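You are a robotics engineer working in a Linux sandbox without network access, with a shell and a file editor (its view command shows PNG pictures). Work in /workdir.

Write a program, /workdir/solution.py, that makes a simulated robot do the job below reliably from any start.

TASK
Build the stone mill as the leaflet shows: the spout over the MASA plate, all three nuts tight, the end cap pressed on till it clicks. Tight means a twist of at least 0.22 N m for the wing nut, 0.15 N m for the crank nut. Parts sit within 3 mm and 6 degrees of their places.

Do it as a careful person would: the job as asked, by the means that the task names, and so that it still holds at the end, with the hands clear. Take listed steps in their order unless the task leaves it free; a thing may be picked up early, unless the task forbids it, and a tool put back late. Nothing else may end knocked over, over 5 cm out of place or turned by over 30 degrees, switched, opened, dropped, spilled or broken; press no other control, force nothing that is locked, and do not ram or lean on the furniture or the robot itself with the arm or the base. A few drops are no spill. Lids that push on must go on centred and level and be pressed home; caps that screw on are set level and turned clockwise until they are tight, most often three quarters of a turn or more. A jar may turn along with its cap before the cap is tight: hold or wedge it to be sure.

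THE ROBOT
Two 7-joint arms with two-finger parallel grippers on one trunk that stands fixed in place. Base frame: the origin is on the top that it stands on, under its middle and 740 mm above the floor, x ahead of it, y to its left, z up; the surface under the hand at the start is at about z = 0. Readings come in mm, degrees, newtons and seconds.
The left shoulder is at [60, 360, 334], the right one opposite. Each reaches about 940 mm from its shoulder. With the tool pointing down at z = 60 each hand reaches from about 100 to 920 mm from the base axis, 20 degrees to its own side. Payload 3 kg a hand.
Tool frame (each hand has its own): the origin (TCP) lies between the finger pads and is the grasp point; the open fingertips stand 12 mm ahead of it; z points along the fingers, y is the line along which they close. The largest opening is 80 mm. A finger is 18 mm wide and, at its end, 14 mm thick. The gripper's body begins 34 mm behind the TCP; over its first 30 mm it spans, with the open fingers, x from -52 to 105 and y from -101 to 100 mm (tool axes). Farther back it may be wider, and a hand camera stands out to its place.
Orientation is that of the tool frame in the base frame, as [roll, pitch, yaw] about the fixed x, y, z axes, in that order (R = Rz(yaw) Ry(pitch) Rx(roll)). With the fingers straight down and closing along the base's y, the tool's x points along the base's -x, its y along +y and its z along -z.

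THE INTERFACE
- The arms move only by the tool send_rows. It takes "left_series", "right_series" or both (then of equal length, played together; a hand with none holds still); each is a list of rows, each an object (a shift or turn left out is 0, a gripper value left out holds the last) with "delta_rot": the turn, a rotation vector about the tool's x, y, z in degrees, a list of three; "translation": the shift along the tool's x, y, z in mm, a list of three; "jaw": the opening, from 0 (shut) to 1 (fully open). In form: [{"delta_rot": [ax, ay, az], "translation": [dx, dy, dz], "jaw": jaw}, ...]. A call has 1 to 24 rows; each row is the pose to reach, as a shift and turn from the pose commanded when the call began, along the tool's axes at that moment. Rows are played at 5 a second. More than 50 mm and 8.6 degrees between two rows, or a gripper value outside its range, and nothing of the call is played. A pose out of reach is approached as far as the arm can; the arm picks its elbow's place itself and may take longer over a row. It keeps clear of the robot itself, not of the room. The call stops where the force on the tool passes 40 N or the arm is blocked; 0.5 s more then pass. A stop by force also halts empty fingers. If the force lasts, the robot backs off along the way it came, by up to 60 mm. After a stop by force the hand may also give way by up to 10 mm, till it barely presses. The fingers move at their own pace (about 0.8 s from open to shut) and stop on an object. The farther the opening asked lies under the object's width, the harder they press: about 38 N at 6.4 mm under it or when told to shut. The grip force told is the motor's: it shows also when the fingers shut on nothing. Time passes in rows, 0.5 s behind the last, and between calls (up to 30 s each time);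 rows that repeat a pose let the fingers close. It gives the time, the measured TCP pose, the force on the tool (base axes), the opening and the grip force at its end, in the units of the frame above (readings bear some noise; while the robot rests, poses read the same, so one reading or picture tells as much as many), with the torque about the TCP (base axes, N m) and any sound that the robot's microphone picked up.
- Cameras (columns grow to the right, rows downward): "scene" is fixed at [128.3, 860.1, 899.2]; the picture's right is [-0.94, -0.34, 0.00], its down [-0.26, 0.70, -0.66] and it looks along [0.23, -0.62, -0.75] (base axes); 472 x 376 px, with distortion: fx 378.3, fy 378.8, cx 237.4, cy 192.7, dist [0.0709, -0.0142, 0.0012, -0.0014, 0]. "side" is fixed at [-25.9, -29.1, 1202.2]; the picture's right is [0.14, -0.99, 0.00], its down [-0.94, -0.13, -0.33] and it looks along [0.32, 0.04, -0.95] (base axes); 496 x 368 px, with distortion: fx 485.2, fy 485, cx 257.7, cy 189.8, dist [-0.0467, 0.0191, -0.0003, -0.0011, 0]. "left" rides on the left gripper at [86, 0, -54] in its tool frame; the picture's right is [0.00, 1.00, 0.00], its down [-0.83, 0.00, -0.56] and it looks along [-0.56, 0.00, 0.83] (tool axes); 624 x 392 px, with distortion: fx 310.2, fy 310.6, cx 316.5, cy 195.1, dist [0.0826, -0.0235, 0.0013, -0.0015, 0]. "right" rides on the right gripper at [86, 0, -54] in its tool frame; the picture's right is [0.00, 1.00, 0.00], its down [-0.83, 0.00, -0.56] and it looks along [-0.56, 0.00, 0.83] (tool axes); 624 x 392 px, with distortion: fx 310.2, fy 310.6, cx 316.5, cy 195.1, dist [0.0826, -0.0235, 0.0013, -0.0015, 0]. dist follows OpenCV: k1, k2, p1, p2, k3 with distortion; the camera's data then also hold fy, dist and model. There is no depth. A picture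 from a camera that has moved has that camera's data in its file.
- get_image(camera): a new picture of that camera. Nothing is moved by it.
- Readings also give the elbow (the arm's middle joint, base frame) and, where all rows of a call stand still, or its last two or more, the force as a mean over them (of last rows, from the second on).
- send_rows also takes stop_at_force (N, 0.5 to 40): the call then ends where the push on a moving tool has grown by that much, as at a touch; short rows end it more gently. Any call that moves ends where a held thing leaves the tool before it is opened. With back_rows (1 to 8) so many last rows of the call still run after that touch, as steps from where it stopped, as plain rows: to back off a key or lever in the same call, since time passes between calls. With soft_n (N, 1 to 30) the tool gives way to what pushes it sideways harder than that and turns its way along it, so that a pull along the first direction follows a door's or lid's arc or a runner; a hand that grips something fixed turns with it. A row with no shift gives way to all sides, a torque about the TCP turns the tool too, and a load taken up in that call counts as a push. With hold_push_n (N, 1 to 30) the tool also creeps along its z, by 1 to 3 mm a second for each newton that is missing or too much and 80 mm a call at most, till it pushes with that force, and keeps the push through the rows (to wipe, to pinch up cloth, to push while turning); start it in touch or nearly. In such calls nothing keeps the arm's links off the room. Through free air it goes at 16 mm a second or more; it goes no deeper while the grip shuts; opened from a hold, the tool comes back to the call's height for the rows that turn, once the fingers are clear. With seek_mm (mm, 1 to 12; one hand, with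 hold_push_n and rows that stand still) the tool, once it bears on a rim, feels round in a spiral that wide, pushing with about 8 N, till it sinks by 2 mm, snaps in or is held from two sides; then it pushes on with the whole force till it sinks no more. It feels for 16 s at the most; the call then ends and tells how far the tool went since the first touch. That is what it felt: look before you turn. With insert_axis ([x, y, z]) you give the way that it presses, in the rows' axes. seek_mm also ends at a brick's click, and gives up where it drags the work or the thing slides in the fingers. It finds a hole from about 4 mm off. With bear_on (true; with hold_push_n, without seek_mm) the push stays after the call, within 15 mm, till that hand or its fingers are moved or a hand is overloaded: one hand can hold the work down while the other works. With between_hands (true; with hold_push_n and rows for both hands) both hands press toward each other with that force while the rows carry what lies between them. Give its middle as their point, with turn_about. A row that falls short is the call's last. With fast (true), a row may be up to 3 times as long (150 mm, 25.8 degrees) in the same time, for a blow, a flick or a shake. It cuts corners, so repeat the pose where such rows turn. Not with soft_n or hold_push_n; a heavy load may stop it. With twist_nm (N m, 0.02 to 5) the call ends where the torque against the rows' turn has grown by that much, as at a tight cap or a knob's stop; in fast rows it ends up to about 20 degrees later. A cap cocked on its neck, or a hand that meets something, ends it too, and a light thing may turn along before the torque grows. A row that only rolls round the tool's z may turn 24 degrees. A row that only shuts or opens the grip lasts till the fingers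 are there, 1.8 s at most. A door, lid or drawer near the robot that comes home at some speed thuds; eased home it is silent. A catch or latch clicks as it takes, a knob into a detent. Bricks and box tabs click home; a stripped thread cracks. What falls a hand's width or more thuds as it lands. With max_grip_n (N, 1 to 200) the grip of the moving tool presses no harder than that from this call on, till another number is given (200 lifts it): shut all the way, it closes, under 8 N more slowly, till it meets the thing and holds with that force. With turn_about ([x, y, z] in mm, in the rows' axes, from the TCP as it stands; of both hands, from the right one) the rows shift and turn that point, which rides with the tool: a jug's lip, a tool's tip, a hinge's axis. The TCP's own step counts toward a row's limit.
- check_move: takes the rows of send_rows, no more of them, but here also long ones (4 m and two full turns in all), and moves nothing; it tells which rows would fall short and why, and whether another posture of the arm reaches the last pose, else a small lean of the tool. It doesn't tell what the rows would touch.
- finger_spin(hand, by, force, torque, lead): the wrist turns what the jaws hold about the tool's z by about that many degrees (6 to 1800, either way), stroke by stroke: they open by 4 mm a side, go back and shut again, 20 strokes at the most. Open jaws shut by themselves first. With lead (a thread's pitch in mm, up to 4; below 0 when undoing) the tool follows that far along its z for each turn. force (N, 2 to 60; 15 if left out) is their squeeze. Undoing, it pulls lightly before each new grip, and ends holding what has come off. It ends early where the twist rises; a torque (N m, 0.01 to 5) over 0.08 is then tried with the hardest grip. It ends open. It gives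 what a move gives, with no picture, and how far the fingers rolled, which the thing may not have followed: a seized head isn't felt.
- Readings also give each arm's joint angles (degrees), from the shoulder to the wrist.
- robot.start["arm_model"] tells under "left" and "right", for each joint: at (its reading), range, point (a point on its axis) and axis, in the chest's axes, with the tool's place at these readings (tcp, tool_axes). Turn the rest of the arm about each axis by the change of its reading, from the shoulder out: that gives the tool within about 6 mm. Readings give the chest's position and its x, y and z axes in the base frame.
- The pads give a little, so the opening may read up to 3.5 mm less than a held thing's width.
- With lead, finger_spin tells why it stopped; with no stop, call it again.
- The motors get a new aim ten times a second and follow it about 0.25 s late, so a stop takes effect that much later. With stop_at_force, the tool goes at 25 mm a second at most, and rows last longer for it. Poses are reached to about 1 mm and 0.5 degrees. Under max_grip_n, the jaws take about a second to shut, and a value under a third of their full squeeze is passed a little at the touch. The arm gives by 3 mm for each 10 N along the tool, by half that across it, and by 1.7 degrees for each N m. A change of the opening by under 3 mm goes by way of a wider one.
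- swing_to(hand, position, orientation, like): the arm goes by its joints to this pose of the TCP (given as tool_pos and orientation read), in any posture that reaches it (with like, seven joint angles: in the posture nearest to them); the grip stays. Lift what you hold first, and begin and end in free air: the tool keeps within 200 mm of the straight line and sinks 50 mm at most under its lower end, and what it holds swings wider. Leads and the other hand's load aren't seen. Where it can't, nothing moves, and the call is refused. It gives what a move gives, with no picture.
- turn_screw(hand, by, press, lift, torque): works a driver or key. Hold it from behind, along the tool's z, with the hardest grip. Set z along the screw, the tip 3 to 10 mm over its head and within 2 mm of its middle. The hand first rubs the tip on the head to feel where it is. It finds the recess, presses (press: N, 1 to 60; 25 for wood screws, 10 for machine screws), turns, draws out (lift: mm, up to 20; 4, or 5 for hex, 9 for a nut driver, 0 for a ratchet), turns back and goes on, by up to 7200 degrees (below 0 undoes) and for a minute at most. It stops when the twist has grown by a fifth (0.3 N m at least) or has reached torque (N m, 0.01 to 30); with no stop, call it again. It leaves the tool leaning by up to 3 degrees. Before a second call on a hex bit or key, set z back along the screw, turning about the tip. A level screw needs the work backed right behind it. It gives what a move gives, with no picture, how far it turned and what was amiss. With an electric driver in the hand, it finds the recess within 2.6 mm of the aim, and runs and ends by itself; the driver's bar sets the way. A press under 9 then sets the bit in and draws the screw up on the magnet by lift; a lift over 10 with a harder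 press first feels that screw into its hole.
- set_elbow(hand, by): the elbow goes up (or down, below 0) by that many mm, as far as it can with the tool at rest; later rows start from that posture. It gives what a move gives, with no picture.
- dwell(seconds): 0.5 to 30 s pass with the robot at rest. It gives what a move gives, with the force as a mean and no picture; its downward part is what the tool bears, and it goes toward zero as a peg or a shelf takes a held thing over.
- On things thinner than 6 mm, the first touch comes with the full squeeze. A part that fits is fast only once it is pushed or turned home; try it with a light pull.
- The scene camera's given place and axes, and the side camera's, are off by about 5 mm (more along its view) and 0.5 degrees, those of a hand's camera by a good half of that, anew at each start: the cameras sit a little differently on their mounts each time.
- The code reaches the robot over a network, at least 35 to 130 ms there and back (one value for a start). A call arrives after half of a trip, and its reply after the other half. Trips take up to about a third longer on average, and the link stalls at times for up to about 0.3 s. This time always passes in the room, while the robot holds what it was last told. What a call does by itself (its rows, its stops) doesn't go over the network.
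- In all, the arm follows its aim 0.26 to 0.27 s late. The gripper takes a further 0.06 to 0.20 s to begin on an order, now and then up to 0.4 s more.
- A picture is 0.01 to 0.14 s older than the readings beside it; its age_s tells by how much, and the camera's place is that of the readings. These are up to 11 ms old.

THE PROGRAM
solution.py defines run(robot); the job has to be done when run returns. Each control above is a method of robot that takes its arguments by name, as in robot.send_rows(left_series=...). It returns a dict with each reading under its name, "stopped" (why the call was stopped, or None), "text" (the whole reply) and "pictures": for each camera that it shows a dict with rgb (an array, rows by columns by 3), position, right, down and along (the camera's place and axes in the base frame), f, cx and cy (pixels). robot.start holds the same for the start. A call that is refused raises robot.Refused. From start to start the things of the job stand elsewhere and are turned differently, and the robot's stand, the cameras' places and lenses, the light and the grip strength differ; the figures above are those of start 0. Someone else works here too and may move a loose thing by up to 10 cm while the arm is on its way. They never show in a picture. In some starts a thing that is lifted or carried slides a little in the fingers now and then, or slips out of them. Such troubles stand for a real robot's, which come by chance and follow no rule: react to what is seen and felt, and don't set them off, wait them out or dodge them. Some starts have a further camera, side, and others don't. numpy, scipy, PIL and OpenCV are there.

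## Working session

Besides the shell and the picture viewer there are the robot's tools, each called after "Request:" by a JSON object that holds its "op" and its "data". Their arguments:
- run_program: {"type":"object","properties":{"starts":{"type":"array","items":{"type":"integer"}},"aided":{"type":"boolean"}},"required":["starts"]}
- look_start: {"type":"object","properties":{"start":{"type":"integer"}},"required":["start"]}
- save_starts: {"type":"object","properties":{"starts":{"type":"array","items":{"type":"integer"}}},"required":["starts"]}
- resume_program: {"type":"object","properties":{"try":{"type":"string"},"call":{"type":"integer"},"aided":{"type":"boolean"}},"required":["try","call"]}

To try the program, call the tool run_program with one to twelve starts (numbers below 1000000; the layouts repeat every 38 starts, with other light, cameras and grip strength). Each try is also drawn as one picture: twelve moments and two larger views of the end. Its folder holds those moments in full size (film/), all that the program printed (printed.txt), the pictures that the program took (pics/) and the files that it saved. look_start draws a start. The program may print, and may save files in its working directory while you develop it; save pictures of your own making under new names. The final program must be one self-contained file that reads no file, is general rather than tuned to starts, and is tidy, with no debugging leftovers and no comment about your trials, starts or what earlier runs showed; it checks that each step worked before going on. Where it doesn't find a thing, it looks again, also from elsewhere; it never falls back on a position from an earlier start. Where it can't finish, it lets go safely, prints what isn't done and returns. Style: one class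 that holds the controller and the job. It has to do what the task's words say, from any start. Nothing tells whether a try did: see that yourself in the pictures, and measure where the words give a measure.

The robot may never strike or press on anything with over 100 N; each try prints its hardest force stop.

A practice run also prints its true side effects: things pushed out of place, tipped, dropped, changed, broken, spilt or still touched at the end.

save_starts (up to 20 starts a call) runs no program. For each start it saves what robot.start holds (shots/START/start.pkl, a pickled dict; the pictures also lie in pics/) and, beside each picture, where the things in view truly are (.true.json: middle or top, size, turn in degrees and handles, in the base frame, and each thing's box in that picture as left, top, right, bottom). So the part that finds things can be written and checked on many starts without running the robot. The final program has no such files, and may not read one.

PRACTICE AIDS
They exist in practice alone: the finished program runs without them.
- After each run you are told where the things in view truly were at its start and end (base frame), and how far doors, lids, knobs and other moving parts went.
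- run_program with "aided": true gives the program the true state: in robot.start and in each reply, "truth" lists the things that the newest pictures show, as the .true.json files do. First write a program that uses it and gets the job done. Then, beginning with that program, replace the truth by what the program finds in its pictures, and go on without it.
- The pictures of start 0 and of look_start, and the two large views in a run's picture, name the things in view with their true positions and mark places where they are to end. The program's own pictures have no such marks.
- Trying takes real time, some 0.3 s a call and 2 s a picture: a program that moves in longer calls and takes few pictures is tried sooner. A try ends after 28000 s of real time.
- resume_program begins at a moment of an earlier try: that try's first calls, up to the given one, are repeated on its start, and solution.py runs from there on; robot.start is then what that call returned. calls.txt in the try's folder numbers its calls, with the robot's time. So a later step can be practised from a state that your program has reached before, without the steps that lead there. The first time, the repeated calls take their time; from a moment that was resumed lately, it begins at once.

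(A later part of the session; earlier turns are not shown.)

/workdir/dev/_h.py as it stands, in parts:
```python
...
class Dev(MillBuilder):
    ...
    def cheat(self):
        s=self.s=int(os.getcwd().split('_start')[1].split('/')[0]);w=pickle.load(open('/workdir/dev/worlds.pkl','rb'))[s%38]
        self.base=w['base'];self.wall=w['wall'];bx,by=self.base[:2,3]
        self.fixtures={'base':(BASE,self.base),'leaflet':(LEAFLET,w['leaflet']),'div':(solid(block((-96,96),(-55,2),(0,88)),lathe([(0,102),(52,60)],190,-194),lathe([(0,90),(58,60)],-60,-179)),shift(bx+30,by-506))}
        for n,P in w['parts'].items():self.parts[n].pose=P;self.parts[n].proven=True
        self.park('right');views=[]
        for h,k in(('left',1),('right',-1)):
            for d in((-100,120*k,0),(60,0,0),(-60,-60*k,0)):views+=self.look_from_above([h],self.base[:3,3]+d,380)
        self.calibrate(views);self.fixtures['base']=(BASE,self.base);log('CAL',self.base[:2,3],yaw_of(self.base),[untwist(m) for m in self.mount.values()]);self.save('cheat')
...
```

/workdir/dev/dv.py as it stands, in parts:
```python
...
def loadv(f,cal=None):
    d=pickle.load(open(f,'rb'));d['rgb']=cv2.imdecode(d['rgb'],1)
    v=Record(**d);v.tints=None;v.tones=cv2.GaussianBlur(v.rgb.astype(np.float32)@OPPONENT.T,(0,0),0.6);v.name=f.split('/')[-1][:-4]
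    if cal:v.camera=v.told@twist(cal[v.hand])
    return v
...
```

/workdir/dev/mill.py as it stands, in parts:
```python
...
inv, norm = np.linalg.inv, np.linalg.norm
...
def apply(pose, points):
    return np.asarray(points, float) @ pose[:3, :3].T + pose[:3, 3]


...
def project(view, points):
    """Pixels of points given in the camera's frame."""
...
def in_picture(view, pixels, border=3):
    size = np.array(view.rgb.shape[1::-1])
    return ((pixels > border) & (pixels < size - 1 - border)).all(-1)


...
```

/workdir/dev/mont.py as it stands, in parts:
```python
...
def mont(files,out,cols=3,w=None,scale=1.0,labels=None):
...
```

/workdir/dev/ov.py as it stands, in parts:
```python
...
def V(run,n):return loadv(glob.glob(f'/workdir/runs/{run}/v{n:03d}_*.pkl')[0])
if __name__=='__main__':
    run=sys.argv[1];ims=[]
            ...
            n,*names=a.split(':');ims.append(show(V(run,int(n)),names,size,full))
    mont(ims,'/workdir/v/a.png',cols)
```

Request:
{"op": "run_program", "data": {"starts": [50,52,53,54,56,59,60,61,62,63,67,68]}}

```text
start 50: the program ran to its end; ended at 1282 s after 668 calls; force stops 0; side effects: none; picture: runs/034_start50/film.png
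truly, at the start (base frame, mm): masa trough middle [283.0, 337.0, 12.0], turned 117.0 degrees; bed stone middle [564.0, 277.0, 15.0], turned -76.0 degrees; mill spindle middle [250.0, 44.0, 6.0], turned 98.0 degrees; runner stone middle [505.0, -290.0, 22.0], turned -90.0 degrees; feed worm middle [361.0, -214.0, 25.0], turned -58.0 degrees; corn hopper middle [362.0, -397.0, 27.0], turned 178.0 degrees; mill bridge middle [576.0, -392.0, 6.0], turned -3.0 degrees; bearing bush middle [163.0, 13.0, 11.0], turned 37.0 degrees; mill crank middle [256.0, -177.0, 37.0], turned -85.0 degrees; crank grip middle [496.0, 122.0, 28.0], turned 121.0 degrees; wing nut middle [160.0, 100.0, 11.0], turned 66.0 degrees; wing nut middle [392.0, 164.0, 11.0], turned -162.0 degrees; crank nut middle [416.0, -215.0, 8.0], turned -113.0 degrees; end cap middle [503.0, -20.0, 8.0], turned -4.0 degrees; stone mill leaflet middle [639.0, -20.0, 133.0], turned -90.0 degrees; narrow divider middle [415.0, -526.0, 48.0], turned 0.0 degrees
truly, at the end (base frame, mm): masa trough middle [371.0, -20.0, 30.0], turned -90.0 degrees; bed stone middle [385.0, -20.0, 37.0], turned -90.0 degrees; mill spindle middle [385.0, -21.0, 99.0], turned 4.0 degrees; runner stone middle [385.0, -20.0, 74.0], turned 6.0 degrees; feed worm middle [385.0, -20.0, 91.0], turned 4.0 degrees; corn hopper middle [385.0, -20.0, 107.0], turned -141.0 degrees; mill bridge middle [385.0, -21.0, 146.0], turned 90.0 degrees; bearing bush middle [385.0, -21.0, 151.0], turned -11.0 degrees; mill crank middle [389.0, -59.0, 200.0], turned -85.0 degrees; crank grip middle [392.0, -95.0, 199.0], turned 126.0 degrees; wing nut middle [385.0, -132.0, 162.0], turned 7.0 degrees; wing nut middle [385.0, 92.0, 162.0], turned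 80.0 degrees; crank nut middle [385.0, -22.0, 190.0], turned 164.0 degrees; end cap middle [392.0, -96.0, 236.0], turned 32.0 degrees
truly, parts that move: pink mailer right lid wing turns from 90 (shut) to 0 (open) degrees: 0 at the start, 0 to 0 on the way, 0 at the end
The mill is built.
t 1282.2 cpu 129

start 52: the program ran to its end; ended at 794 s after 443 calls; force stops 0; side effects: none; picture: runs/034_start52/film.png
truly, at the start (base frame, mm): masa trough middle [330.0, 358.0, 12.0], turned -35.0 degrees; bed stone middle [614.0, 405.0, 15.0], turned -102.0 degrees; mill spindle middle [206.0, -6.0, 6.0], turned 94.0 degrees; runner stone middle [385.0, -259.0, 22.0], turned -103.0 degrees; feed worm middle [513.0, -37.0, 25.0], turned -3.0 degrees; corn hopper middle [206.0, -447.0, 27.0], turned -94.0 degrees; mill bridge middle [549.0, -401.0, 6.0], turned -170.0 degrees; bearing bush middle [626.0, -301.0, 11.0], turned -161.0 degrees; mill crank middle [287.0, 193.0, 37.0], turned -20.0 degrees; crank grip middle [382.0, 164.0, 28.0], turned 165.0 degrees; wing nut middle [527.0, 262.0, 11.0], turned -10.0 degrees; wing nut middle [635.0, 303.0, 11.0], turned 17.0 degrees; crank nut middle [272.0, -295.0, 8.0], turned -131.0 degrees; end cap middle [487.0, 203.0, 8.0], turned -125.0 degrees; stone mill leaflet middle [639.0, -20.0, 133.0], turned -90.0 degrees; narrow divider middle [415.0, -526.0, 48.0], turned 0.0 degrees
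truly, at the end (base frame, mm): bed stone middle [386.0, -20.0, 37.0], turned 180.0 degrees; runner stone middle [385.0, -20.0, 74.0], turned -76.0 degrees; feed worm middle [385.0, -20.0, 91.0], turned 105.0 degrees; corn hopper middle [385.0, -19.0, 107.0], turned -64.0 degrees; mill bridge middle [385.0, -20.0, 146.0], turned 90.0 degrees; bearing bush middle [626.0, -301.0, 11.0], turned -161.0 degrees; mill crank middle [287.0, 193.0, 37.0], turned -20.0 degrees; crank grip middle [382.0, 164.0, 28.0], turned 165.0 degrees; wing nut middle [527.0, 262.0, 11.0], turned -10.0 degrees; wing nut middle [635.0, 303.0, 11.0], turned 17.0 degrees; crank nut middle [272.0, -295.0, 8.0], turned -131.0 degrees; end cap middle [487.0, 203.0, 8.0], turned -125.0 degrees
truly, parts that move: pink mailer right lid wing turns from 90 (shut) to 0 (open) degrees: 0 at the start, 0 to 0 on the way, 0 at the end
713s the bush is nowhere to be seen
788s the bush is nowhere to be seen
Giving up: the bush is nowhere to be seen.
Not done: bush, first wing nut, second wing nut, crank, crank nut, grip, end cap
t 793.5 cpu 169

start 53: the program ran to its end; ended at 1322 s after 700 calls; force stops 0; side effects: none; picture: runs/034_start53/film.png
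truly, at the start (base frame, mm): masa trough middle [310.0, 334.0, 12.0], turned -100.0 degrees; bed stone middle [544.0, 440.0, 15.0], turned -30.0 degrees; mill spindle middle [250.0, 43.0, 6.0], turned 84.0 degrees; runner stone middle [525.0, -208.0, 22.0], turned -84.0 degrees; feed worm middle [171.0, 94.0, 25.0], turned -169.0 degrees; corn hopper middle [274.0, -233.0, 27.0], turned 105.0 degrees; mill bridge middle [666.0, -339.0, 6.0], turned 104.0 degrees; bearing bush middle [451.0, -369.0, 11.0], turned 112.0 degrees; mill crank middle [146.0, -50.0, 37.0], turned 173.0 degrees; crank grip middle [498.0, 308.0, 28.0], turned 147.0 degrees; wing nut middle [178.0, 145.0, 11.0], turned -141.0 degrees; wing nut middle [498.0, 195.0, 11.0], turned -1.0 degrees; crank nut middle [177.0, 24.0, 8.0], turned -148.0 degrees; end cap middle [428.0, -98.0, 8.0], turned 101.0 degrees; stone mill leaflet middle [630.0, 100.0, 133.0], turned -90.0 degrees; narrow divider middle [415.0, -426.0, 48.0], turned 0.0 degrees
truly, at the end (base frame, mm): masa trough middle [371.0, 80.0, 30.0], turned -90.0 degrees; bed stone middle [385.0, 79.0, 37.0], turned -90.0 degrees; mill spindle middle [385.0, 79.0, 99.0], turned -177.0 degrees; runner stone middle [385.0, 79.0, 74.0], turned 7.0 degrees; feed worm middle [385.0, 79.0, 91.0], turned -87.0 degrees; corn hopper middle [384.0, 79.0, 107.0], turned 105.0 degrees; mill bridge middle [385.0, 79.0, 146.0], turned 90.0 degrees; bearing bush middle [385.0, 78.0, 151.0], turned 98.0 degrees; mill crank middle [387.0, 40.0, 200.0], turned -86.0 degrees; crank grip middle [389.0, 4.0, 199.0], turned 106.0 degrees; wing nut middle [385.0, -32.0, 162.0], turned -67.0 degrees; wing nut middle [385.0, 192.0, 162.0], turned -68.0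 degrees; crank nut middle [384.0, 78.0, 190.0], turned 116.0 degrees; end cap middle [389.0, 3.0, 236.0], turned -174.0 degrees
794s the second wing nut is not where it was
The mill is built.
t 1321.5 cpu 209

start 54: the program ran to its end; ended at 1605 s after 849 calls; force stops 0; side effects: none; picture: runs/034_start54/film.png
truly, at the start (base frame, mm): masa trough middle [248.0, 337.0, 12.0], turned -121.0 degrees; bed stone middle [543.0, 339.0, 15.0], turned -164.0 degrees; mill spindle middle [259.0, -46.0, 6.0], turned 106.0 degrees; runner stone middle [509.0, -250.0, 22.0], turned -90.0 degrees; feed worm middle [374.0, -158.0, 25.0], turned -62.0 degrees; corn hopper middle [225.0, -371.0, 27.0], turned 47.0 degrees; mill bridge middle [530.0, -394.0, 6.0], turned -3.0 degrees; bearing bush middle [98.0, -9.0, 11.0], turned -96.0 degrees; mill crank middle [279.0, -231.0, 37.0], turned 151.0 degrees; crank grip middle [445.0, 370.0, 28.0], turned -84.0 degrees; wing nut middle [137.0, -85.0, 11.0], turned -138.0 degrees; wing nut middle [497.0, 123.0, 11.0], turned 128.0 degrees; crank nut middle [157.0, 31.0, 8.0], turned -83.0 degrees; end cap middle [259.0, 92.0, 8.0], turned 38.0 degrees; stone mill leaflet middle [644.0, 43.0, 133.0], turned -90.0 degrees
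truly, at the end (base frame, mm): masa trough middle [370.0, 31.0, 30.0], turned -90.0 degrees; bed stone middle [384.0, 31.0, 37.0], turned 180.0 degrees; mill spindle middle [385.0, 29.0, 99.0], turned -175.0 degrees; runner stone middle [386.0, 30.0, 74.0], turned 8.0 degrees; feed worm middle [386.0, 29.0, 91.0], turned 5.0 degrees; corn hopper middle [385.0, 29.0, 107.0], turned 75.0 degrees; mill bridge middle [385.0, 30.0, 146.0], turned -90.0 degrees; bearing bush middle [386.0, 29.0, 151.0], turned -130.0 degrees; mill crank middle [389.0, -9.0, 200.0], turned -85.0 degrees; crank grip middle [393.0, -46.0, 199.0], turned -148.0 degrees; wing nut middle [385.0, -82.0, 162.0], turned 173.0 degrees; wing nut middle [385.0, 142.0, 162.0], turned -27.0 degrees; crank nut middle [385.0, 28.0, 190.0], turned 158.0 degrees; end cap middle [393.0, -46.0, 236.0], turned -137.0 degrees
truly, parts that move: pink mailer right lid wing turns from 90 (shut) to 0 (open) degrees: 0 at the start, 0 to 0 on the way, 0 at the end
576s the bridge is not where it was
670s the bush slipped out of the fingers
750s the fingers missed the first wing nut
790s the first wing nut is not where it was
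1182s the crank slipped out of the fingers
The mill is built.
t 1605.0 cpu 251

start 56: the program ran to its end; ended at 1461 s after 808 calls; force stops 0; side effects: none; picture: runs/034_start56/film.png
truly, at the start (base frame, mm): masa trough middle [332.0, 376.0, 12.0], turned 88.0 degrees; bed stone middle [596.0, 294.0, 15.0], turned 93.0 degrees; mill spindle middle [270.0, 25.0, 6.0], turned 91.0 degrees; runner stone middle [500.0, -309.0, 22.0], turned -83.0 degrees; feed worm middle [348.0, -210.0, 25.0], turned -58.0 degrees; corn hopper middle [352.0, -331.0, 27.0], turned -93.0 degrees; mill bridge middle [652.0, -417.0, 6.0], turned 68.0 degrees; bearing bush middle [93.0, -8.0, 11.0], turned 47.0 degrees; mill crank middle [204.0, -139.0, 37.0], turned 98.0 degrees; crank grip middle [470.0, 191.0, 28.0], turned -84.0 degrees; wing nut middle [105.0, 177.0, 11.0], turned -107.0 degrees; wing nut middle [190.0, -34.0, 11.0], turned 96.0 degrees; crank nut middle [251.0, -264.0, 8.0], turned -155.0 degrees; end cap middle [231.0, 56.0, 8.0], turned -8.0 degrees; stone mill leaflet middle [622.0, -20.0, 133.0], turned -89.0 degrees; narrow divider middle [415.0, -526.0, 48.0], turned 0.0 degrees
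truly, at the end (base frame, mm): masa trough middle [371.0, -20.0, 30.0], turned -90.0 degrees; bed stone middle [385.0, -20.0, 37.0], turned 180.0 degrees; mill spindle middle [385.0, -20.0, 99.0], turned 5.0 degrees; runner stone middle [385.0, -20.0, 74.0], turned 8.0 degrees; feed worm middle [385.0, -20.0, 91.0], turned 96.0 degrees; corn hopper middle [385.0, -20.0, 107.0], turned -49.0 degrees; mill bridge middle [384.0, -19.0, 146.0], turned -90.0 degrees; bearing bush middle [384.0, -20.0, 151.0], turned 46.0 degrees; mill crank middle [388.0, -58.0, 200.0], turned -85.0 degrees; crank grip middle [391.0, -96.0, 200.0], turned -100.0 degrees; wing nut middle [385.0, 92.0, 162.0], turned -101.0 degrees; wing nut middle [385.0, -132.0, 162.0], turned -22.0 degrees; crank nut middle [384.0, -21.0, 190.0], turned 162.0 degrees; end cap middle [392.0, -95.0, 236.0], turned -35.0 degrees
203s the trough slipped out of the fingers
709s the first wing nut slipped out of the fingers
The mill is built.
t 1460.9 cpu 148

start 59: the program ran to its end; ended at 1379 s after 711 calls; force stops 0; side effects: none; picture: runs/034_start59/film.png
truly, at the start (base frame, mm): masa trough middle [279.0, 289.0, 12.0], turned -92.0 degrees; bed stone middle [595.0, 393.0, 15.0], turned -153.0 degrees; mill spindle middle [239.0, 44.0, 6.0], turned 95.0 degrees; runner stone middle [516.0, -290.0, 22.0], turned -90.0 degrees; feed worm middle [587.0, -480.0, 25.0], turned 16.0 degrees; corn hopper middle [313.0, -354.0, 27.0], turned -69.0 degrees; mill bridge middle [582.0, -391.0, 6.0], turned -177.0 degrees; bearing bush middle [288.0, -224.0, 11.0], turned 10.0 degrees; mill crank middle [147.0, 101.0, 37.0], turned 78.0 degrees; crank grip middle [446.0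, 360.0, 28.0], turned 90.0 degrees; wing nut middle [482.0, 269.0, 11.0], turned -49.0 degrees; wing nut middle [396.0, 140.0, 11.0], turned 173.0 degrees; crank nut middle [125.0, -151.0, 8.0], turned -110.0 degrees; end cap middle [555.0, 285.0, 8.0], turned 42.0 degrees; stone mill leaflet middle [607.0, -5.0, 133.0], turned -85.0 degrees; narrow divider middle [415.0, -526.0, 48.0], turned 0.0 degrees
truly, at the end (base frame, mm): masa trough middle [370.0, -21.0, 30.0], turned -90.0 degrees; bed stone middle [385.0, -19.0, 37.0], turned -90.0 degrees; mill spindle middle [385.0, -20.0, 99.0], turned 6.0 degrees; runner stone middle [385.0, -20.0, 74.0], turned 6.0 degrees; feed worm middle [385.0, -20.0, 91.0], turned -83.0 degrees; corn hopper middle [384.0, -20.0, 107.0], turned -21.0 degrees; mill bridge middle [384.0, -19.0, 146.0], turned -90.0 degrees; bearing bush middle [385.0, -19.0, 151.0], turned 36.0 degrees; mill crank middle [147.0, 101.0, 37.0], turned 78.0 degrees; crank grip middle [446.0, 360.0, 28.0], turned 90.0 degrees; wing nut middle [385.0, 92.0, 162.0], turned -100.0 degrees; wing nut middle [498.0, 261.0, 11.0], turned -146.0 degrees; crank nut middle [125.0, -151.0, 8.0], turned -110.0 degrees; end cap middle [555.0, 285.0, 8.0], turned 42.0 degrees
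177s the spindle slipped out of the fingers
302s the bed stone is not where it was
871s the second wing nut is not where it was
921s the second wing nut is not where it was
982s the fingers missed the second wing nut
1019s the second wing nut is not where it was
1142s the second wing nut slipped out of the fingers
1259s the second wing nut is nowhere to be seen
1370s the second wing nut is nowhere to be seen
Giving up: the second wing nut is nowhere to be seen.
Not done: second wing nut, crank, crank nut, grip, end cap
t 1379.0 cpu 314

start 60: the program ran to its end; ended at 1638 s after 826 calls; force stops 0; side effects: none; picture: runs/034_start60/film.png
truly, at the start (base frame, mm): masa trough middle [211.0, 319.0, 12.0], turned 176.0 degrees; bed stone middle [509.0, 294.0, 15.0], turned -106.0 degrees; mill spindle middle [212.0, -19.0, 6.0], turned 86.0 degrees; runner stone middle [376.0, -240.0, 22.0], turned 8.0 degrees; feed worm middle [445.0, 27.0, 25.0], turned -157.0 degrees; corn hopper middle [328.0, -406.0, 27.0], turned 52.0 degrees; mill bridge middle [551.0, -434.0, 6.0], turned -81.0 degrees; bearing bush middle [99.0, -81.0, 11.0], turned -109.0 degrees; mill crank middle [142.0, -192.0, 37.0], turned -64.0 degrees; crank grip middle [432.0, 166.0, 28.0], turned -85.0 degrees; wing nut middle [102.0, 88.0, 11.0], turned 14.0 degrees; wing nut middle [181.0, 104.0, 11.0], turned 6.0 degrees; crank nut middle [275.0, -232.0, 8.0], turned 139.0 degrees; end cap middle [162.0, 27.0, 8.0], turned -160.0 degrees; stone mill leaflet middle [578.0, -3.0, 133.0], turned -90.0 degrees; narrow divider middle [365.0, -526.0, 48.0], turned 0.0 degrees
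truly, at the end (base frame, mm): masa trough middle [320.0, -19.0, 30.0], turned -90.0 degrees; bed stone middle [336.0, -20.0, 37.0], turned 180.0 degrees; mill spindle middle [335.0, -20.0, 99.0], turned 2.0 degrees; runner stone middle [335.0, -20.0, 74.0], turned 5.0 degrees; feed worm middle [335.0, -20.0, 91.0], turned 92.0 degrees; corn hopper middle [335.0, -20.0, 107.0], turned 65.0 degrees; mill bridge middle [335.0, -20.0, 146.0], turned -90.0 degrees; bearing bush middle [336.0, -20.0, 151.0], turned -97.0 degrees; mill crank middle [337.0, -57.0, 200.0], turned -87.0 degrees; crank grip middle [339.0, -95.0, 200.0], turned -118.0 degrees; wing nut middle [335.0, -132.0, 162.0], turned -22.0 degrees; wing nut middle [335.0, 92.0, 162.0], turned -116.0 degrees; crank nut middle [335.0, -20.0, 190.0], turned 160.0 degrees; end cap middle [339.0, -95.0, 236.0], turned 173.0 degrees
167s the spindle is not where it was
258s the trough has slid too far in the fingers
1304s the crank nut would not go down
The mill is built.
t 1637.9 cpu 131

start 61: the program ran to its end; ended at 1480 s after 792 calls; force stops 0; side effects: none; picture: runs/034_start61/film.png
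truly, at the start (base frame, mm): masa trough middle [207.0, 540.0, 12.0], turned -66.0 degrees; bed stone middle [568.0, 628.0, 15.0], turned -70.0 degrees; mill spindle middle [259.0, 240.0, 6.0], turned 87.0 degrees; runner stone middle [450.0, -47.0, 22.0], turned -98.0 degrees; feed worm middle [204.0, 135.0, 25.0], turned 26.0 degrees; corn hopper middle [426.0, -196.0, 27.0], turned 96.0 degrees; mill bridge middle [593.0, -240.0, 6.0], turned -73.0 degrees; bearing bush middle [91.0, 0.0, 11.0], turned -53.0 degrees; mill crank middle [242.0, -137.0, 37.0], turned -178.0 degrees; crank grip middle [397.0, 526.0, 28.0], turned 10.0 degrees; wing nut middle [502.0, 189.0, 11.0], turned 84.0 degrees; wing nut middle [422.0, 388.0, 11.0], turned -157.0 degrees; crank nut middle [212.0, 254.0, 8.0], turned -54.0 degrees; end cap middle [448.0, 516.0, 8.0], turned -168.0 degrees; stone mill leaflet middle [633.0, 173.0, 133.0], turned -90.0 degrees
truly, at the end (base frame, mm): masa trough middle [371.0, 181.0, 30.0], turned -90.0 degrees; bed stone middle [386.0, 181.0, 37.0], turned -90.0 degrees; mill spindle middle [385.0, 179.0, 99.0], turned -167.0 degrees; runner stone middle [385.0, 180.0, 74.0], turned 14.0 degrees; feed worm middle [385.0, 179.0, 91.0], turned 102.0 degrees; corn hopper middle [385.0, 179.0, 107.0], turned 49.0 degrees; mill bridge middle [385.0, 180.0, 146.0], turned -90.0 degrees; bearing bush middle [385.0, 179.0, 151.0], turned -129.0 degrees; mill crank middle [396.0, 142.0, 200.0], turned -74.0 degrees; crank grip middle [406.0, 106.0, 199.0], turned -46.0 degrees; wing nut middle [385.0, 292.0, 162.0], turned 96.0 degrees; wing nut middle [385.0, 68.0, 162.0], turned 34.0 degrees; crank nut middle [385.0, 178.0, 190.0], turned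 -50.0 degrees; end cap middle [406.0, 105.0, 235.0], turned -44.0 degrees
truly, parts that move: pink mailer right inner wall turns from 90 (shut) to 0 (open) degrees: -0 at the start, -0 to -0 on the way, -0 at the end
1358s the end cap slipped out of the fingers
The mill is built.
t 1479.5 cpu 136

start 62: the program ran to its end; ended at 1118 s after 564 calls; force stops 0; side effects: none; picture: runs/034_start62/film.png
truly, at the start (base frame, mm): masa trough middle [257.0, 319.0, 12.0], turned 51.0 degrees; bed stone middle [615.0, 322.0, 15.0], turned -109.0 degrees; mill spindle middle [250.0, 12.0, 6.0], turned 90.0 degrees; runner stone middle [499.0, -292.0, 22.0], turned -91.0 degrees; feed worm middle [311.0, -193.0, 25.0], turned -83.0 degrees; corn hopper middle [368.0, -288.0, 27.0], turned 4.0 degrees; mill bridge middle [628.0, -458.0, 6.0], turned -93.0 degrees; bearing bush middle [328.0, -406.0, 11.0], turned 117.0 degrees; mill crank middle [191.0, 118.0, 37.0], turned 121.0 degrees; crank grip middle [497.0, 475.0, 28.0], turned 62.0 degrees; wing nut middle [286.0, 64.0, 11.0], turned -100.0 degrees; wing nut middle [494.0, 4.0, 11.0], turned 180.0 degrees; crank nut middle [261.0, -352.0, 8.0], turned -27.0 degrees; end cap middle [341.0, 168.0, 8.0], turned -12.0 degrees; stone mill leaflet middle [634.0, -10.0, 133.0], turned -89.0 degrees; narrow divider middle [415.0, -526.0, 48.0], turned 0.0 degrees
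truly, at the end (base frame, mm): masa trough middle [370.0, -21.0, 30.0], turned -90.0 degrees; bed stone middle [384.0, -19.0, 37.0], turned 180.0 degrees; mill spindle middle [385.0, -20.0, 99.0], turned 15.0 degrees; runner stone middle [385.0, -20.0, 74.0], turned -80.0 degrees; feed worm middle [385.0, -20.0, 91.0], turned 105.0 degrees; corn hopper middle [384.0, -19.0, 107.0], turned 34.0 degrees; mill bridge middle [385.0, -19.0, 146.0], turned 90.0 degrees; bearing bush middle [385.0, -19.0, 151.0], turned 41.0 degrees; mill crank middle [191.0, 118.0, 37.0], turned 121.0 degrees; crank grip middle [497.0, 475.0, 28.0], turned 62.0 degrees; wing nut middle [286.0, 64.0, 11.0], turned -100.0 degrees; wing nut middle [385.0, 92.0, 162.0], turned 126.0 degrees; crank nut middle [261.0, -352.0, 8.0], turned -27.0 degrees; end cap middle [341.0, 168.0, 8.0], turned -12.0 degrees
916s the second wing nut is not where it was
998s the second wing nut is nowhere to be seen
1107s the second wing nut is nowhere to be seen
Giving up: the second wing nut is nowhere to be seen.
Not done: second wing nut, crank, crank nut, grip, end cap
t 1118.0 cpu 254

start 63: the program ran to its end; ended at 1225 s after 653 calls; force stops 0; side effects: none; picture: runs/034_start63/film.png
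truly, at the start (base frame, mm): masa trough middle [301.0, 337.0, 12.0], turned -96.0 degrees; bed stone middle [577.0, 333.0, 15.0], turned -21.0 degrees; mill spindle middle [211.0, 33.0, 6.0], turned 92.0 degrees; runner stone middle [447.0, -293.0, 22.0], turned -110.0 degrees; feed worm middle [206.0, -374.0, 25.0], turned 75.0 degrees; corn hopper middle [287.0, -222.0, 27.0], turned -105.0 degrees; mill bridge middle [597.0, -353.0, 6.0], turned 98.0 degrees; bearing bush middle [152.0, 74.0, 11.0], turned -81.0 degrees; mill crank middle [144.0, -254.0, 37.0], turned -71.0 degrees; crank grip middle [426.0, 214.0, 28.0], turned -75.0 degrees; wing nut middle [157.0, 159.0, 11.0], turned -122.0 degrees; wing nut middle [491.0, 464.0, 11.0], turned 131.0 degrees; crank nut middle [168.0, -148.0, 8.0], turned -169.0 degrees; end cap middle [303.0, 219.0, 8.0], turned -101.0 degrees; stone mill leaflet middle [589.0, 16.0, 133.0], turned -89.0 degrees; narrow divider middle [365.0, -476.0, 48.0], turned 0.0 degrees
truly, at the end (base frame, mm): masa trough middle [321.0, 30.0, 30.0], turned -91.0 degrees; bed stone middle [334.0, 29.0, 37.0], turned 0.0 degrees; mill spindle middle [335.0, 30.0, 99.0], turned 4.0 degrees; runner stone middle [335.0, 30.0, 74.0], turned -81.0 degrees; feed worm middle [336.0, 30.0, 91.0], turned 96.0 degrees; corn hopper middle [335.0, 30.0, 107.0], turned -76.0 degrees; mill bridge middle [335.0, 30.0, 146.0], turned 90.0 degrees; bearing bush middle [335.0, 30.0, 151.0], turned -89.0 degrees; mill crank middle [340.0, -8.0, 200.0], turned -83.0 degrees; crank grip middle [345.0, -44.0, 200.0], turned -158.0 degrees; wing nut middle [335.0, 142.0, 162.0], turned -128.0 degrees; wing nut middle [335.0, -82.0, 162.0], turned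 -32.0 degrees; crank nut middle [335.0, 29.0, 190.0], turned 164.0 degrees; end cap middle [345.0, -45.0, 236.0], turned -112.0 degrees
693s the second wing nut is not where it was
The mill is built.
t 1224.9 cpu 135

start 67: the program ran to its end; ended at 1241 s after 683 calls; force stops 0; side effects: none; picture: runs/034_start67/film.png
truly, at the start (base frame, mm): masa trough middle [274.0, 365.0, 12.0], turned 138.0 degrees; bed stone middle [571.0, 278.0, 15.0], turned -80.0 degrees; mill spindle middle [219.0, -56.0, 6.0], turned 90.0 degrees; runner stone middle [529.0, -301.0, 22.0], turned -89.0 degrees; feed worm middle [197.0, -211.0, 25.0], turned 53.0 degrees; corn hopper middle [321.0, -253.0, 27.0], turned -69.0 degrees; mill bridge middle [572.0, -443.0, 6.0], turned 17.0 degrees; bearing bush middle [471.0, -209.0, 11.0], turned -111.0 degrees; mill crank middle [212.0, 126.0, 37.0], turned -68.0 degrees; crank grip middle [692.0, 295.0, 28.0], turned 104.0 degrees; wing nut middle [488.0, 129.0, 11.0], turned -158.0 degrees; wing nut middle [139.0, 146.0, 11.0], turned 133.0 degrees; crank nut middle [132.0, -222.0, 8.0], turned -28.0 degrees; end cap middle [282.0, 70.0, 8.0], turned 35.0 degrees; stone mill leaflet middle [638.0, -13.0, 133.0], turned -90.0 degrees
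truly, at the end (base frame, mm): masa trough middle [370.0, -19.0, 30.0], turned -90.0 degrees; bed stone middle [386.0, -21.0, 37.0], turned 0.0 degrees; mill spindle middle [385.0, -21.0, 99.0], turned 174.0 degrees; runner stone middle [385.0, -21.0, 74.0], turned -1.0 degrees; feed worm middle [385.0, -21.0, 91.0], turned -4.0 degrees; corn hopper middle [386.0, -21.0, 107.0], turned -42.0 degrees; mill bridge middle [385.0, -21.0, 146.0], turned 90.0 degrees; bearing bush middle [385.0, -21.0, 151.0], turned -41.0 degrees; mill crank middle [381.0, -59.0, 200.0], turned -96.0 degrees; crank grip middle [377.0, -96.0, 199.0], turned 54.0 degrees; wing nut middle [385.0, 92.0, 162.0], turned 141.0 degrees; wing nut middle [385.0, -132.0, 162.0], turned -129.0 degrees; crank nut middle [385.0, -22.0, 190.0], turned 151.0 degrees; end cap middle [377.0, -97.0, 236.0], turned -165.0 degrees
The mill is built.
t 1241.0 cpu 117

start 68: the program ran to its end; ended at 1280 s after 700 calls; force stops 0; side effects: none; picture: runs/034_start68/film.png
truly, at the start (base frame, mm): masa trough middle [307.0, 466.0, 12.0], turned -105.0 degrees; bed stone middle [539.0, 380.0, 15.0], turned -91.0 degrees; mill spindle middle [244.0, 13.0, 6.0], turned 90.0 degrees; runner stone middle [552.0, -203.0, 22.0], turned 178.0 degrees; feed worm middle [193.0, -274.0, 25.0], turned -111.0 degrees; corn hopper middle [392.0, -169.0, 27.0], turned -60.0 degrees; mill bridge middle [519.0, -303.0, 6.0], turned 0.0 degrees; bearing bush middle [281.0, -191.0, 11.0], turned 79.0 degrees; mill crank middle [129.0, -218.0, 37.0], turned 90.0 degrees; crank grip middle [561.0, 501.0, 28.0], turned -131.0 degrees; wing nut middle [170.0, 84.0, 11.0], turned 48.0 degrees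; wing nut middle [496.0, -55.0, 11.0], turned 3.0 degrees; crank nut middle [553.0, -388.0, 8.0], turned -40.0 degrees; end cap middle [347.0, 277.0, 8.0], turned 53.0 degrees; stone mill leaflet middle [646.0, 85.0, 133.0], turned -91.0 degrees; narrow divider middle [415.0, -426.0, 48.0], turned 0.0 degrees
truly, at the end (base frame, mm): masa trough middle [371.0, 80.0, 30.0], turned -91.0 degrees; bed stone middle [385.0, 80.0, 37.0], turned -180.0 degrees; mill spindle middle [385.0, 79.0, 99.0], turned -175.0 degrees; runner stone middle [386.0, 79.0, 74.0], turned 97.0 degrees; feed worm middle [386.0, 79.0, 91.0], turned -87.0 degrees; corn hopper middle [385.0, 79.0, 107.0], turned -48.0 degrees; mill bridge middle [386.0, 79.0, 146.0], turned 90.0 degrees; bearing bush middle [386.0, 79.0, 151.0], turned 114.0 degrees; mill crank middle [388.0, 41.0, 200.0], turned -86.0 degrees; crank grip middle [391.0, 4.0, 199.0], turned 159.0 degrees; wing nut middle [385.0, -32.0, 162.0], turned -99.0 degrees; wing nut middle [385.0, 192.0, 162.0], turned 170.0 degrees; crank nut middle [386.0, 78.0, 190.0], turned 74.0 degrees; end cap middle [391.0, 3.0, 236.0], turned 73.0 degrees
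307s the runner stone has slid too far in the fingers
The mill is built.
t 1280.2 cpu 120
```

```bash
cd /workdir; cp -r src dev/src_bak_034; for s in 52 62 59; do echo "=== $s"; grep -E "INSPECT|TROUBLE|attitude|^PART (second|bush)|confirm.* 0\.[01][0-9]?$" runs/034_start$s/log.txt | sed 's/np.float64//g; s/array//g' | cut -c1-150; done
```

```text
=== 52
INSPECT bed stone True 0.77 (([615.2, 405.7]), (-11.9))
INSPECT trough True 0.48 (([339.8, 370.1]), (54.5))
INSPECT first wing nut True 0.41 (([635.4, 303.2]), (16.8))
INSPECT second wing nut True 0.46 (([527.6, 262.9]), (169.5))
INSPECT crank True 0.61 (([252.4, 206.6]), (159.5))
INSPECT end cap True 0.66 (([487.5, 203.4]), (-0.1))
INSPECT grip True 0.34 (([382.2, 165.1]), (-0.1))
INSPECT spindle True 0.43 (([200.8,  91. ]), (89.1))
INSPECT feed worm True 0.53 (([513.8, -36.4]), (88.1))
INSPECT runner stone True 0.56 (([ 383.8, -258.7]), (75.1))
INSPECT crank nut True 0.62 (([ 271.4, -295. ]), (-0.0))
INSPECT bridge True 0.62 (([ 547.8, -401. ]), (9.9))
INSPECT hopper True 0.45 (([ 205.6, -447.7]), (-0.1))
    confirm [0.02, 0.16, 0.85, 0.0, 0.0, -0.27] 0.07
PART bush
    TROUBLE the bush is nowhere to be seen
    TROUBLE the bush is nowhere to be seen
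=== 62
INSPECT grip True 0.38 (([497.5, 475.4]), (0.0))
INSPECT trough True 0.53 (([246.2, 328.1]), (140.9))
INSPECT bed stone True 0.8 (([615.7, 321.8]), (71.5))
INSPECT end cap True 0.67 (([342.1, 167.7]), (-0.0))
INSPECT spindle True 0.4 (([251.5, 107.5]), (84.3))
INSPECT crank True 0.64 (([211.6,  85.9]), (-59.0))
INSPECT first wing nut True 0.45 (([495.5,   4.6]), (-0.1))
INSPECT feed worm True 0.49 (([ 312.7, -192.6]), (92.3))
INSPECT hopper True 0.62 (([ 366. , -288.4]), (0.2))
INSPECT runner stone True 0.58 (([ 498.1, -292.4]), (89.1))
INSPECT crank nut True 0.64 (([ 260.2, -351.9]), (0.0))
INSPECT bush True 0.63 (([ 326.8, -406.1]), (-0.0))
INSPECT bridge True 0.69 (([ 626.7, -458.2]), (86.5))
INSPECT second wing nut False None None
INSPECT second wing nut True 0.33 (([284.5,  63.7]), (79.5))
PART bush
PART second wing nut
    confirm [1.3, -2.63, 0.0, -0.0, -0.0, 0.1] 0.18
    confirm [-0.01, 0.05, 0.02, -0.0, -0.0, 0.03] 0.04
    TROUBLE the second wing nut is not where it was
    attitude [((0.05), 0), ((0.05), 97), ((0.06), 51)]
    attitude [((0.03), 0), ((0.03), 97), ((0.05), 51)]
INSPECT second wing nut False None None
    TROUBLE the second wing nut is nowhere to be seen
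    attitude [((0.06), 0), ((0.05), 97), ((0.06), 51)]
    attitude [((0.04), 0), ((0.03), 97), ((0.06), 51)]
    attitude [((0.03), 0), ((0.04), 97), ((0.05), 51)]
INSPECT second wing nut False None None
    TROUBLE the second wing nut is nowhere to be seen
=== 59
INSPECT bed stone True 0.76 (([594.2, 392.7]), (28.1))
INSPECT grip True 0.33 (([444.8, 359.1]), (0.0))
INSPECT trough True 0.5 (([293. , 287.7]), (-1.8))
INSPECT end cap True 0.66 (([554.2, 283.6]), (-0.1))
INSPECT first wing nut True 0.4 (([480.6, 268.4]), (131.1))
INSPECT second wing nut True 0.4 (([395.3, 139.5]), (-6.8))
INSPECT crank True 0.63 (([138.3,  63.1]), (-101.7))
INSPECT spindle True 0.43 (([230.5, 139.4]), (-175.7))
INSPECT crank nut True 0.69 (([ 124.3, -151.3]), (-0.1))
INSPECT bush True 0.66 (([ 286.7, -225. ]), (0.0))
INSPECT runner stone True 0.61 (([ 517.1, -289.2]), (90.5))
INSPECT hopper True 0.61 (([ 313.2, -353.5]), (-0.0))
INSPECT bridge True 0.74 (([ 583.6, -390.7]), (3.3))
INSPECT feed worm True 0.49 (([ 587.2, -478.8]), (105.9))
    TROUBLE the spindle slipped out of the fingers
INSPECT spindle True 0.47 (([228.7, 140.8]), (67.3))
    confirm [0.26, 0.1, 0.56, -0.0, 0.0, -0.24] 0.02
    TROUBLE the bed stone is not where it was
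INSPECT bed stone True 0.76 (([548.5, 447.5]), (117.4))
    confirm [-0.11, -0.05, -0.55, -0.04, -0.0, 0.0] 0.15
PART bush
PART second wing nut
    confirm [-0.18, 1.28, -0.0, 0.0, -0.0, 0.15] 0.07
    TROUBLE the second wing nut is not where it was
    attitude [((0.29), 0), ((0.1), 97), ((0.12), 51)]
INSPECT second wing nut True 0.29 (([395.3, 139.8]), (-7.0))
    confirm [1.02, 3.44, -0.0, -0.0, 0.0, -0.06] 0.06
    TROUBLE the second wing nut is not where it was
    attitude [((0.28), 0), ((0.05), 97), ((0.12), 51)]
INSPECT second wing nut True 0.28 (([395.5, 139.5]), (-7.0))
    TROUBLE the fingers missed the second wing nut
    confirm [2.54, -1.16, -0.0, 0.0, 0.0, -0.82] 0.02
    TROUBLE the second wing nut is not where it was
    attitude [((0.32), 0), ((0.06), 97), ((0.11), 51)]
INSPECT second wing nut True 0.32 (([407.6, 132.5]), (102.4))
    confirm [-0.1, 0.09, -0.16, 0.0, -0.0, 0.12] 0.09
    attitude [((0.43), 0), ((0.05), 97), ((0.21), 51)]
INSPECT second wing nut True 0.44 (([408.4, 204.8]), (29.2))
    TROUBLE the second wing nut slipped out of the fingers
    attitude [((0.08), 0), ((0.05), 97), ((0.1), 51)]
    attitude [((0.07), 0), ((0.05), 97), ((0.09), 51)]
    attitude [((0.07), 0), ((0.04), 97), ((0.08), 51)]
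INSPECT second wing nut False None None
    attitude [((0.05), 0), ((0.05), 97), ((0.06), 51)]
    attitude [((0.03), 0), ((0.03), 97), ((0.06), 51)]
INSPECT second wing nut False None None
    TROUBLE the second wing nut is nowhere to be seen
    attitude [((0.08), 0), ((0.07), 97), ((0.11), 51)]
INSPECT second wing nut False None None
    attitude [((0.06), 0), ((0.05), 97), ((0.06), 51)]
    attitude [((0.03), 0), ((0.03), 97), ((0.06), 51)]
INSPECT second wing nut False None None
    TROUBLE the second wing nut is nowhere to be seen
```

```bash
cd /workdir; for s in 52 62 59; do ls runs/034_start$s | grep -E "^v.*(bush|wingnut|_-look)" | tr '\n' ' ' | sed 's/.pkl//g; s/look_from_above/lfa/g'; echo; echo; done; grep -H -E "INSPECT.*(wing nut|bush|crank nut|end cap)" runs/03[1234]*/log.txt | sed 's/np.float64//g; s/array//g; s/runs.//; s/.log.txt//' | awk '{print}' | grep -E "wing nut" | awk '{print $6, $7}' | sort | uniq -c | sort -k3 -n | awk '{printf "%s:%s(%s) ", $3,$1,substr($2,1,1)}'
```

```text
v004_-lfa v006_-lfa v008_-lfa v010_-lfa v012_-lfa v017_-lfa v019_-lfa v021_-lfa v023_-lfa v025_-lfa v027_-lfa v038_firstwingnut-lfa v040_secondwingnut-lfa v374_bush-lfa v376_bush-lfa v382_bush-lfa v385_bush-lfa v388_bush-lfa v391_bush-lfa v396_bush-lfa v399_bush-lfa v402_bush-lfa v405_bush-lfa v409_bush-lfa v413_bush-lfa v419_bush-lfa v422_bush-lfa v425_bush-lfa v428_bush-lfa v433_bush-lfa v436_bush-lfa v439_bush-lfa v442_bush-lfa 

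v004_-lfa v006_-lfa v008_-lfa v010_-lfa v012_-lfa v017_-lfa v019_-lfa v021_-lfa v023_-lfa v025_-lfa v027_-lfa v052_firstwingnut-lfa v068_bush-lfa v072_secondwingnut-lfa v077_secondwingnut-lfa v358_bush-come_down v360_bush-come_down v363_bush-pick v371_bush-carry v373_bush-seat v380_bush-check_seat v388_firstwingnut-come_down v390_firstwingnut-come_down v393_firstwingnut-pick v399_firstwingnut-carry v401_firstwingnut-carry v405_firstwingnut-put_down v409_firstwingnut-come_down v411_firstwingnut-come_down v414_firstwingnut-pick v419_firstwingnut-carry v421_firstwingnut-seat v454_firstwingnut-check_nut v461_secondwingnut-come_down v463_secondwingnut-come_down v467_secondwingnut-lfa v469_secondwingnut-lfa v471_secondwingnut-lfa v474_secondwingnut-lfa v477_secondwingnut-lfa v480_secondwingnut-lfa v483_secondwingnut-lfa v488_secondwingnut-lfa v491_secondwingnut-lfa v494_secondwingnut-lfa v496_secondwingnut-lfa v500_secondwingnut-lfa v504_secondwingnut-lfa v506_secondwingnut-lfa v509_secondwingnut-lfa v511_secondwingnut-lfa v513_secondwingnut-lfa v519_secondwingnut-lfa v522_secondwingnut-lfa v525_secondwingnut-lfa v528_secondwingnut-lfa v533_secondwingnut-lfa v536_secondwingnut-lfa v539_secondwingnut-lfa v541_secondwingnut-lfa v545_secondwingnut-lfa v549_secondwingnut-lfa v555_secondwingnut-lfa v562_secondwingnut-lfa 

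v003_-lfa v005_-lfa v007_-lfa v009_-lfa v011_-lfa v016_-lfa v018_-lfa v020_-lfa v022_-lfa v024_-lfa v026_-lfa v041_firstwingnut-lfa v043_secondwingnut-lfa v056_bush-lfa v377_bush-come_down v379_bush-come_down v382_bush-pick v387_bush-carry v389_bush-seat v397_bush-feel_in v402_bush-check_seat v408_firstwingnut-come_down v410_firstwingnut-come_down v413_firstwingnut-pick v418_firstwingnut-carry v420_firstwingnut-seat v453_firstwingnut-check_nut v460_secondwingnut-come_down v466_secondwingnut-lfa v468_secondwingnut-lfa v472_secondwingnut-lfa v482_secondwingnut-come_down v490_secondwingnut-lfa v492_secondwingnut-lfa v496_secondwingnut-lfa v505_secondwingnut-come_down v507_secondwingnut-come_down v521_secondwingnut-come_down v529_secondwingnut-lfa v532_secondwingnut-lfa v539_secondwingnut-lfa v543_secondwingnut-come_down v545_secondwingnut-come_down v548_secondwingnut-pick v553_secondwingnut-carry v555_secondwingnut-carry v564_secondwingnut-lfa v569_secondwingnut-lfa v576_secondwingnut-lfa v586_secondwingnut-come_down v588_secondwingnut-come_down v591_secondwingnut-pick v598_secondwingnut-lfa v600_secondwingnut-lfa v603_secondwingnut-lfa v607_secondwingnut-lfa v612_secondwingnut-lfa v615_secondwingnut-lfa v618_secondwingnut-lfa v620_secondwingnut-lfa v624_secondwingnut-lfa v626_secondwingnut-lfa v629_secondwingnut-lfa v632_secondwingnut-lfa v637_secondwingnut-lfa v640_secondwingnut-lfa v643_secondwingnut-lfa v645_secondwingnut-lfa v649_secondwingnut-lfa v653_secondwingnut-lfa v655_secondwingnut-lfa v659_secondwingnut-lfa v661_secondwingnut-lfa v664_secondwingnut-lfa v668_secondwingnut-lfa v671_secondwingnut-lfa v675_secondwingnut-lfa v679_secondwingnut-lfa v681_secondwingnut-lfa v684_secondwingnut-lfa v687_secondwingnut-lfa v692_secondwingnut-lfa v695_secondwingnut-lfa v698_secondwingnut-lfa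 v700_secondwingnut-lfa v704_secondwingnut-lfa v708_secondwingnut-lfa v710_secondwingnut-lfa 

(([261.1,:1(0) (([395.5,:1(0) (([395.3,:1(0) (([410.:1(0) (([409.8,:1(0) (([527.6,:1(0) (([310.3,:1(0) (([338.9,:1(0) (([502.3,:1(0) (([407.6,:1(0) (([484.:1(0) (([489.7,:1(0) (([218.8,:1(0) (([278.9,:1(0) (([284.5,:1(0) (([490.8,:1(0) (([476.:1(0) (([498.5,:1(0) (([505.4,:1(0) (([108.6,:1(0) (([137.1,:1(0) (([137.7,:1(0) (([179.8,:1(0) (([187.5,:1(0) (([391.5,:1(0) (([433.:1(0) (([505.2,:1(0) (([193.4,:1(0) (([395.3,:1(0) (([407.7,:1(0) (([415.3,:1(0) (([439.9,:1(0) (([480.6,:1(0) (([487.1,:1(0) (([497.7,:1(0) (([155.2,:1(0) (([422.1,:1(0) (([635.4,:1(0) (([:1(0) (([189.7,:1(0) (([217.1,:1(0) (([343.:1(0) (([391.6,:1(0) (([452.3,:1(0) (([156.6,:1(0) (([338.3,:1(0) (([495.8,:1(0) (([109.4,:1(0) (([169.7,:1(0) (([244.9,:1(0) (([408.4,:1(0) (([430.5,:1(0) (([447.8,:1(0) (([103.:1(0) (([172.4,:1(0) (([480.1,:1(0) (([495.5,:1(0) (([503.1,:1(0) (([119.5,:1(0) (([451.2,:1(0) (([527.6,:1(0) (([202.4,:1(0) (([218.7,:1(0) (([462.1,:1(0) (([498.4,:1(0) (([:1(0) (([139.7,:1(0) (([159.9,:1(0) (([177.7,:1(0) (([119.7,:1(0) (([174.2,:1(0) (([181.4,:1(0) (([187.3,:1(0) (([107.8,:1(0) (([152.9,:1(0) (([139.6,:1(0) (([:1(0) (([:1(0) (([434.9,:1(0) (([103.7,:1(0) None:7(N) 
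```

```bash
cd /workdir/dev; export OMP_NUM_THREADS=1 OPENBLAS_NUM_THREADS=1; cat > t72.py <<'EOF'
# crops around a true point in many views:  t72.py RUN x y z n1 n2 ...
from ov import *
def crop(v,pt,size=300,half=40):
    loc=apply(inv(v.camera),[pt]);px=project(v,loc)[0]
    if loc[0,2]<20 or not in_picture(v,px[None],-5)[0]:return None
    r=half*v.focal[0]/loc[0,2];k=size/2/r
    M=np.array([[-k,0,size/2+k*px[0]],[0,-k,size/2+k*px[1]]])
    im=cv2.warpAffine(np.ascontiguousarray(v.rgb[:,:,::-1]),M,(size,size),flags=cv2.INTER_CUBIC)
    cv2.putText(im,v.name[:26]+f' {norm(loc):.0f}',(3,size-6),0,.4,(255,255,255),1);return im
if __name__=='__main__':
    run=sys.argv[1];pt=list(map(float,sys.argv[2:5]));lo,hi=int(sys.argv[5]),int(sys.argv[6]);ims=[]
    for f in sorted(glob.glob(f'/workdir/runs/{run}/v[0-9]*.pkl')):
        n=int(f.split('/v')[-1].split('_')[0])
        if lo<=n<=hi:
            im=crop(loadv(f),pt)
            if im is not None:ims.append(im)
    mont(ims[:20],'/workdir/v/'+(sys.argv[7] if len(sys.argv)>7 else 'a')+'.png',5)
EOF
python3 t72.py 034_start52 626 -301 11 0 445 a; python3 t72.py 034_start62 286 64 11 455 570 b;  python3 t72.py 034_start59 396 140 11 455 550 c
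```

```text
(no output)
```

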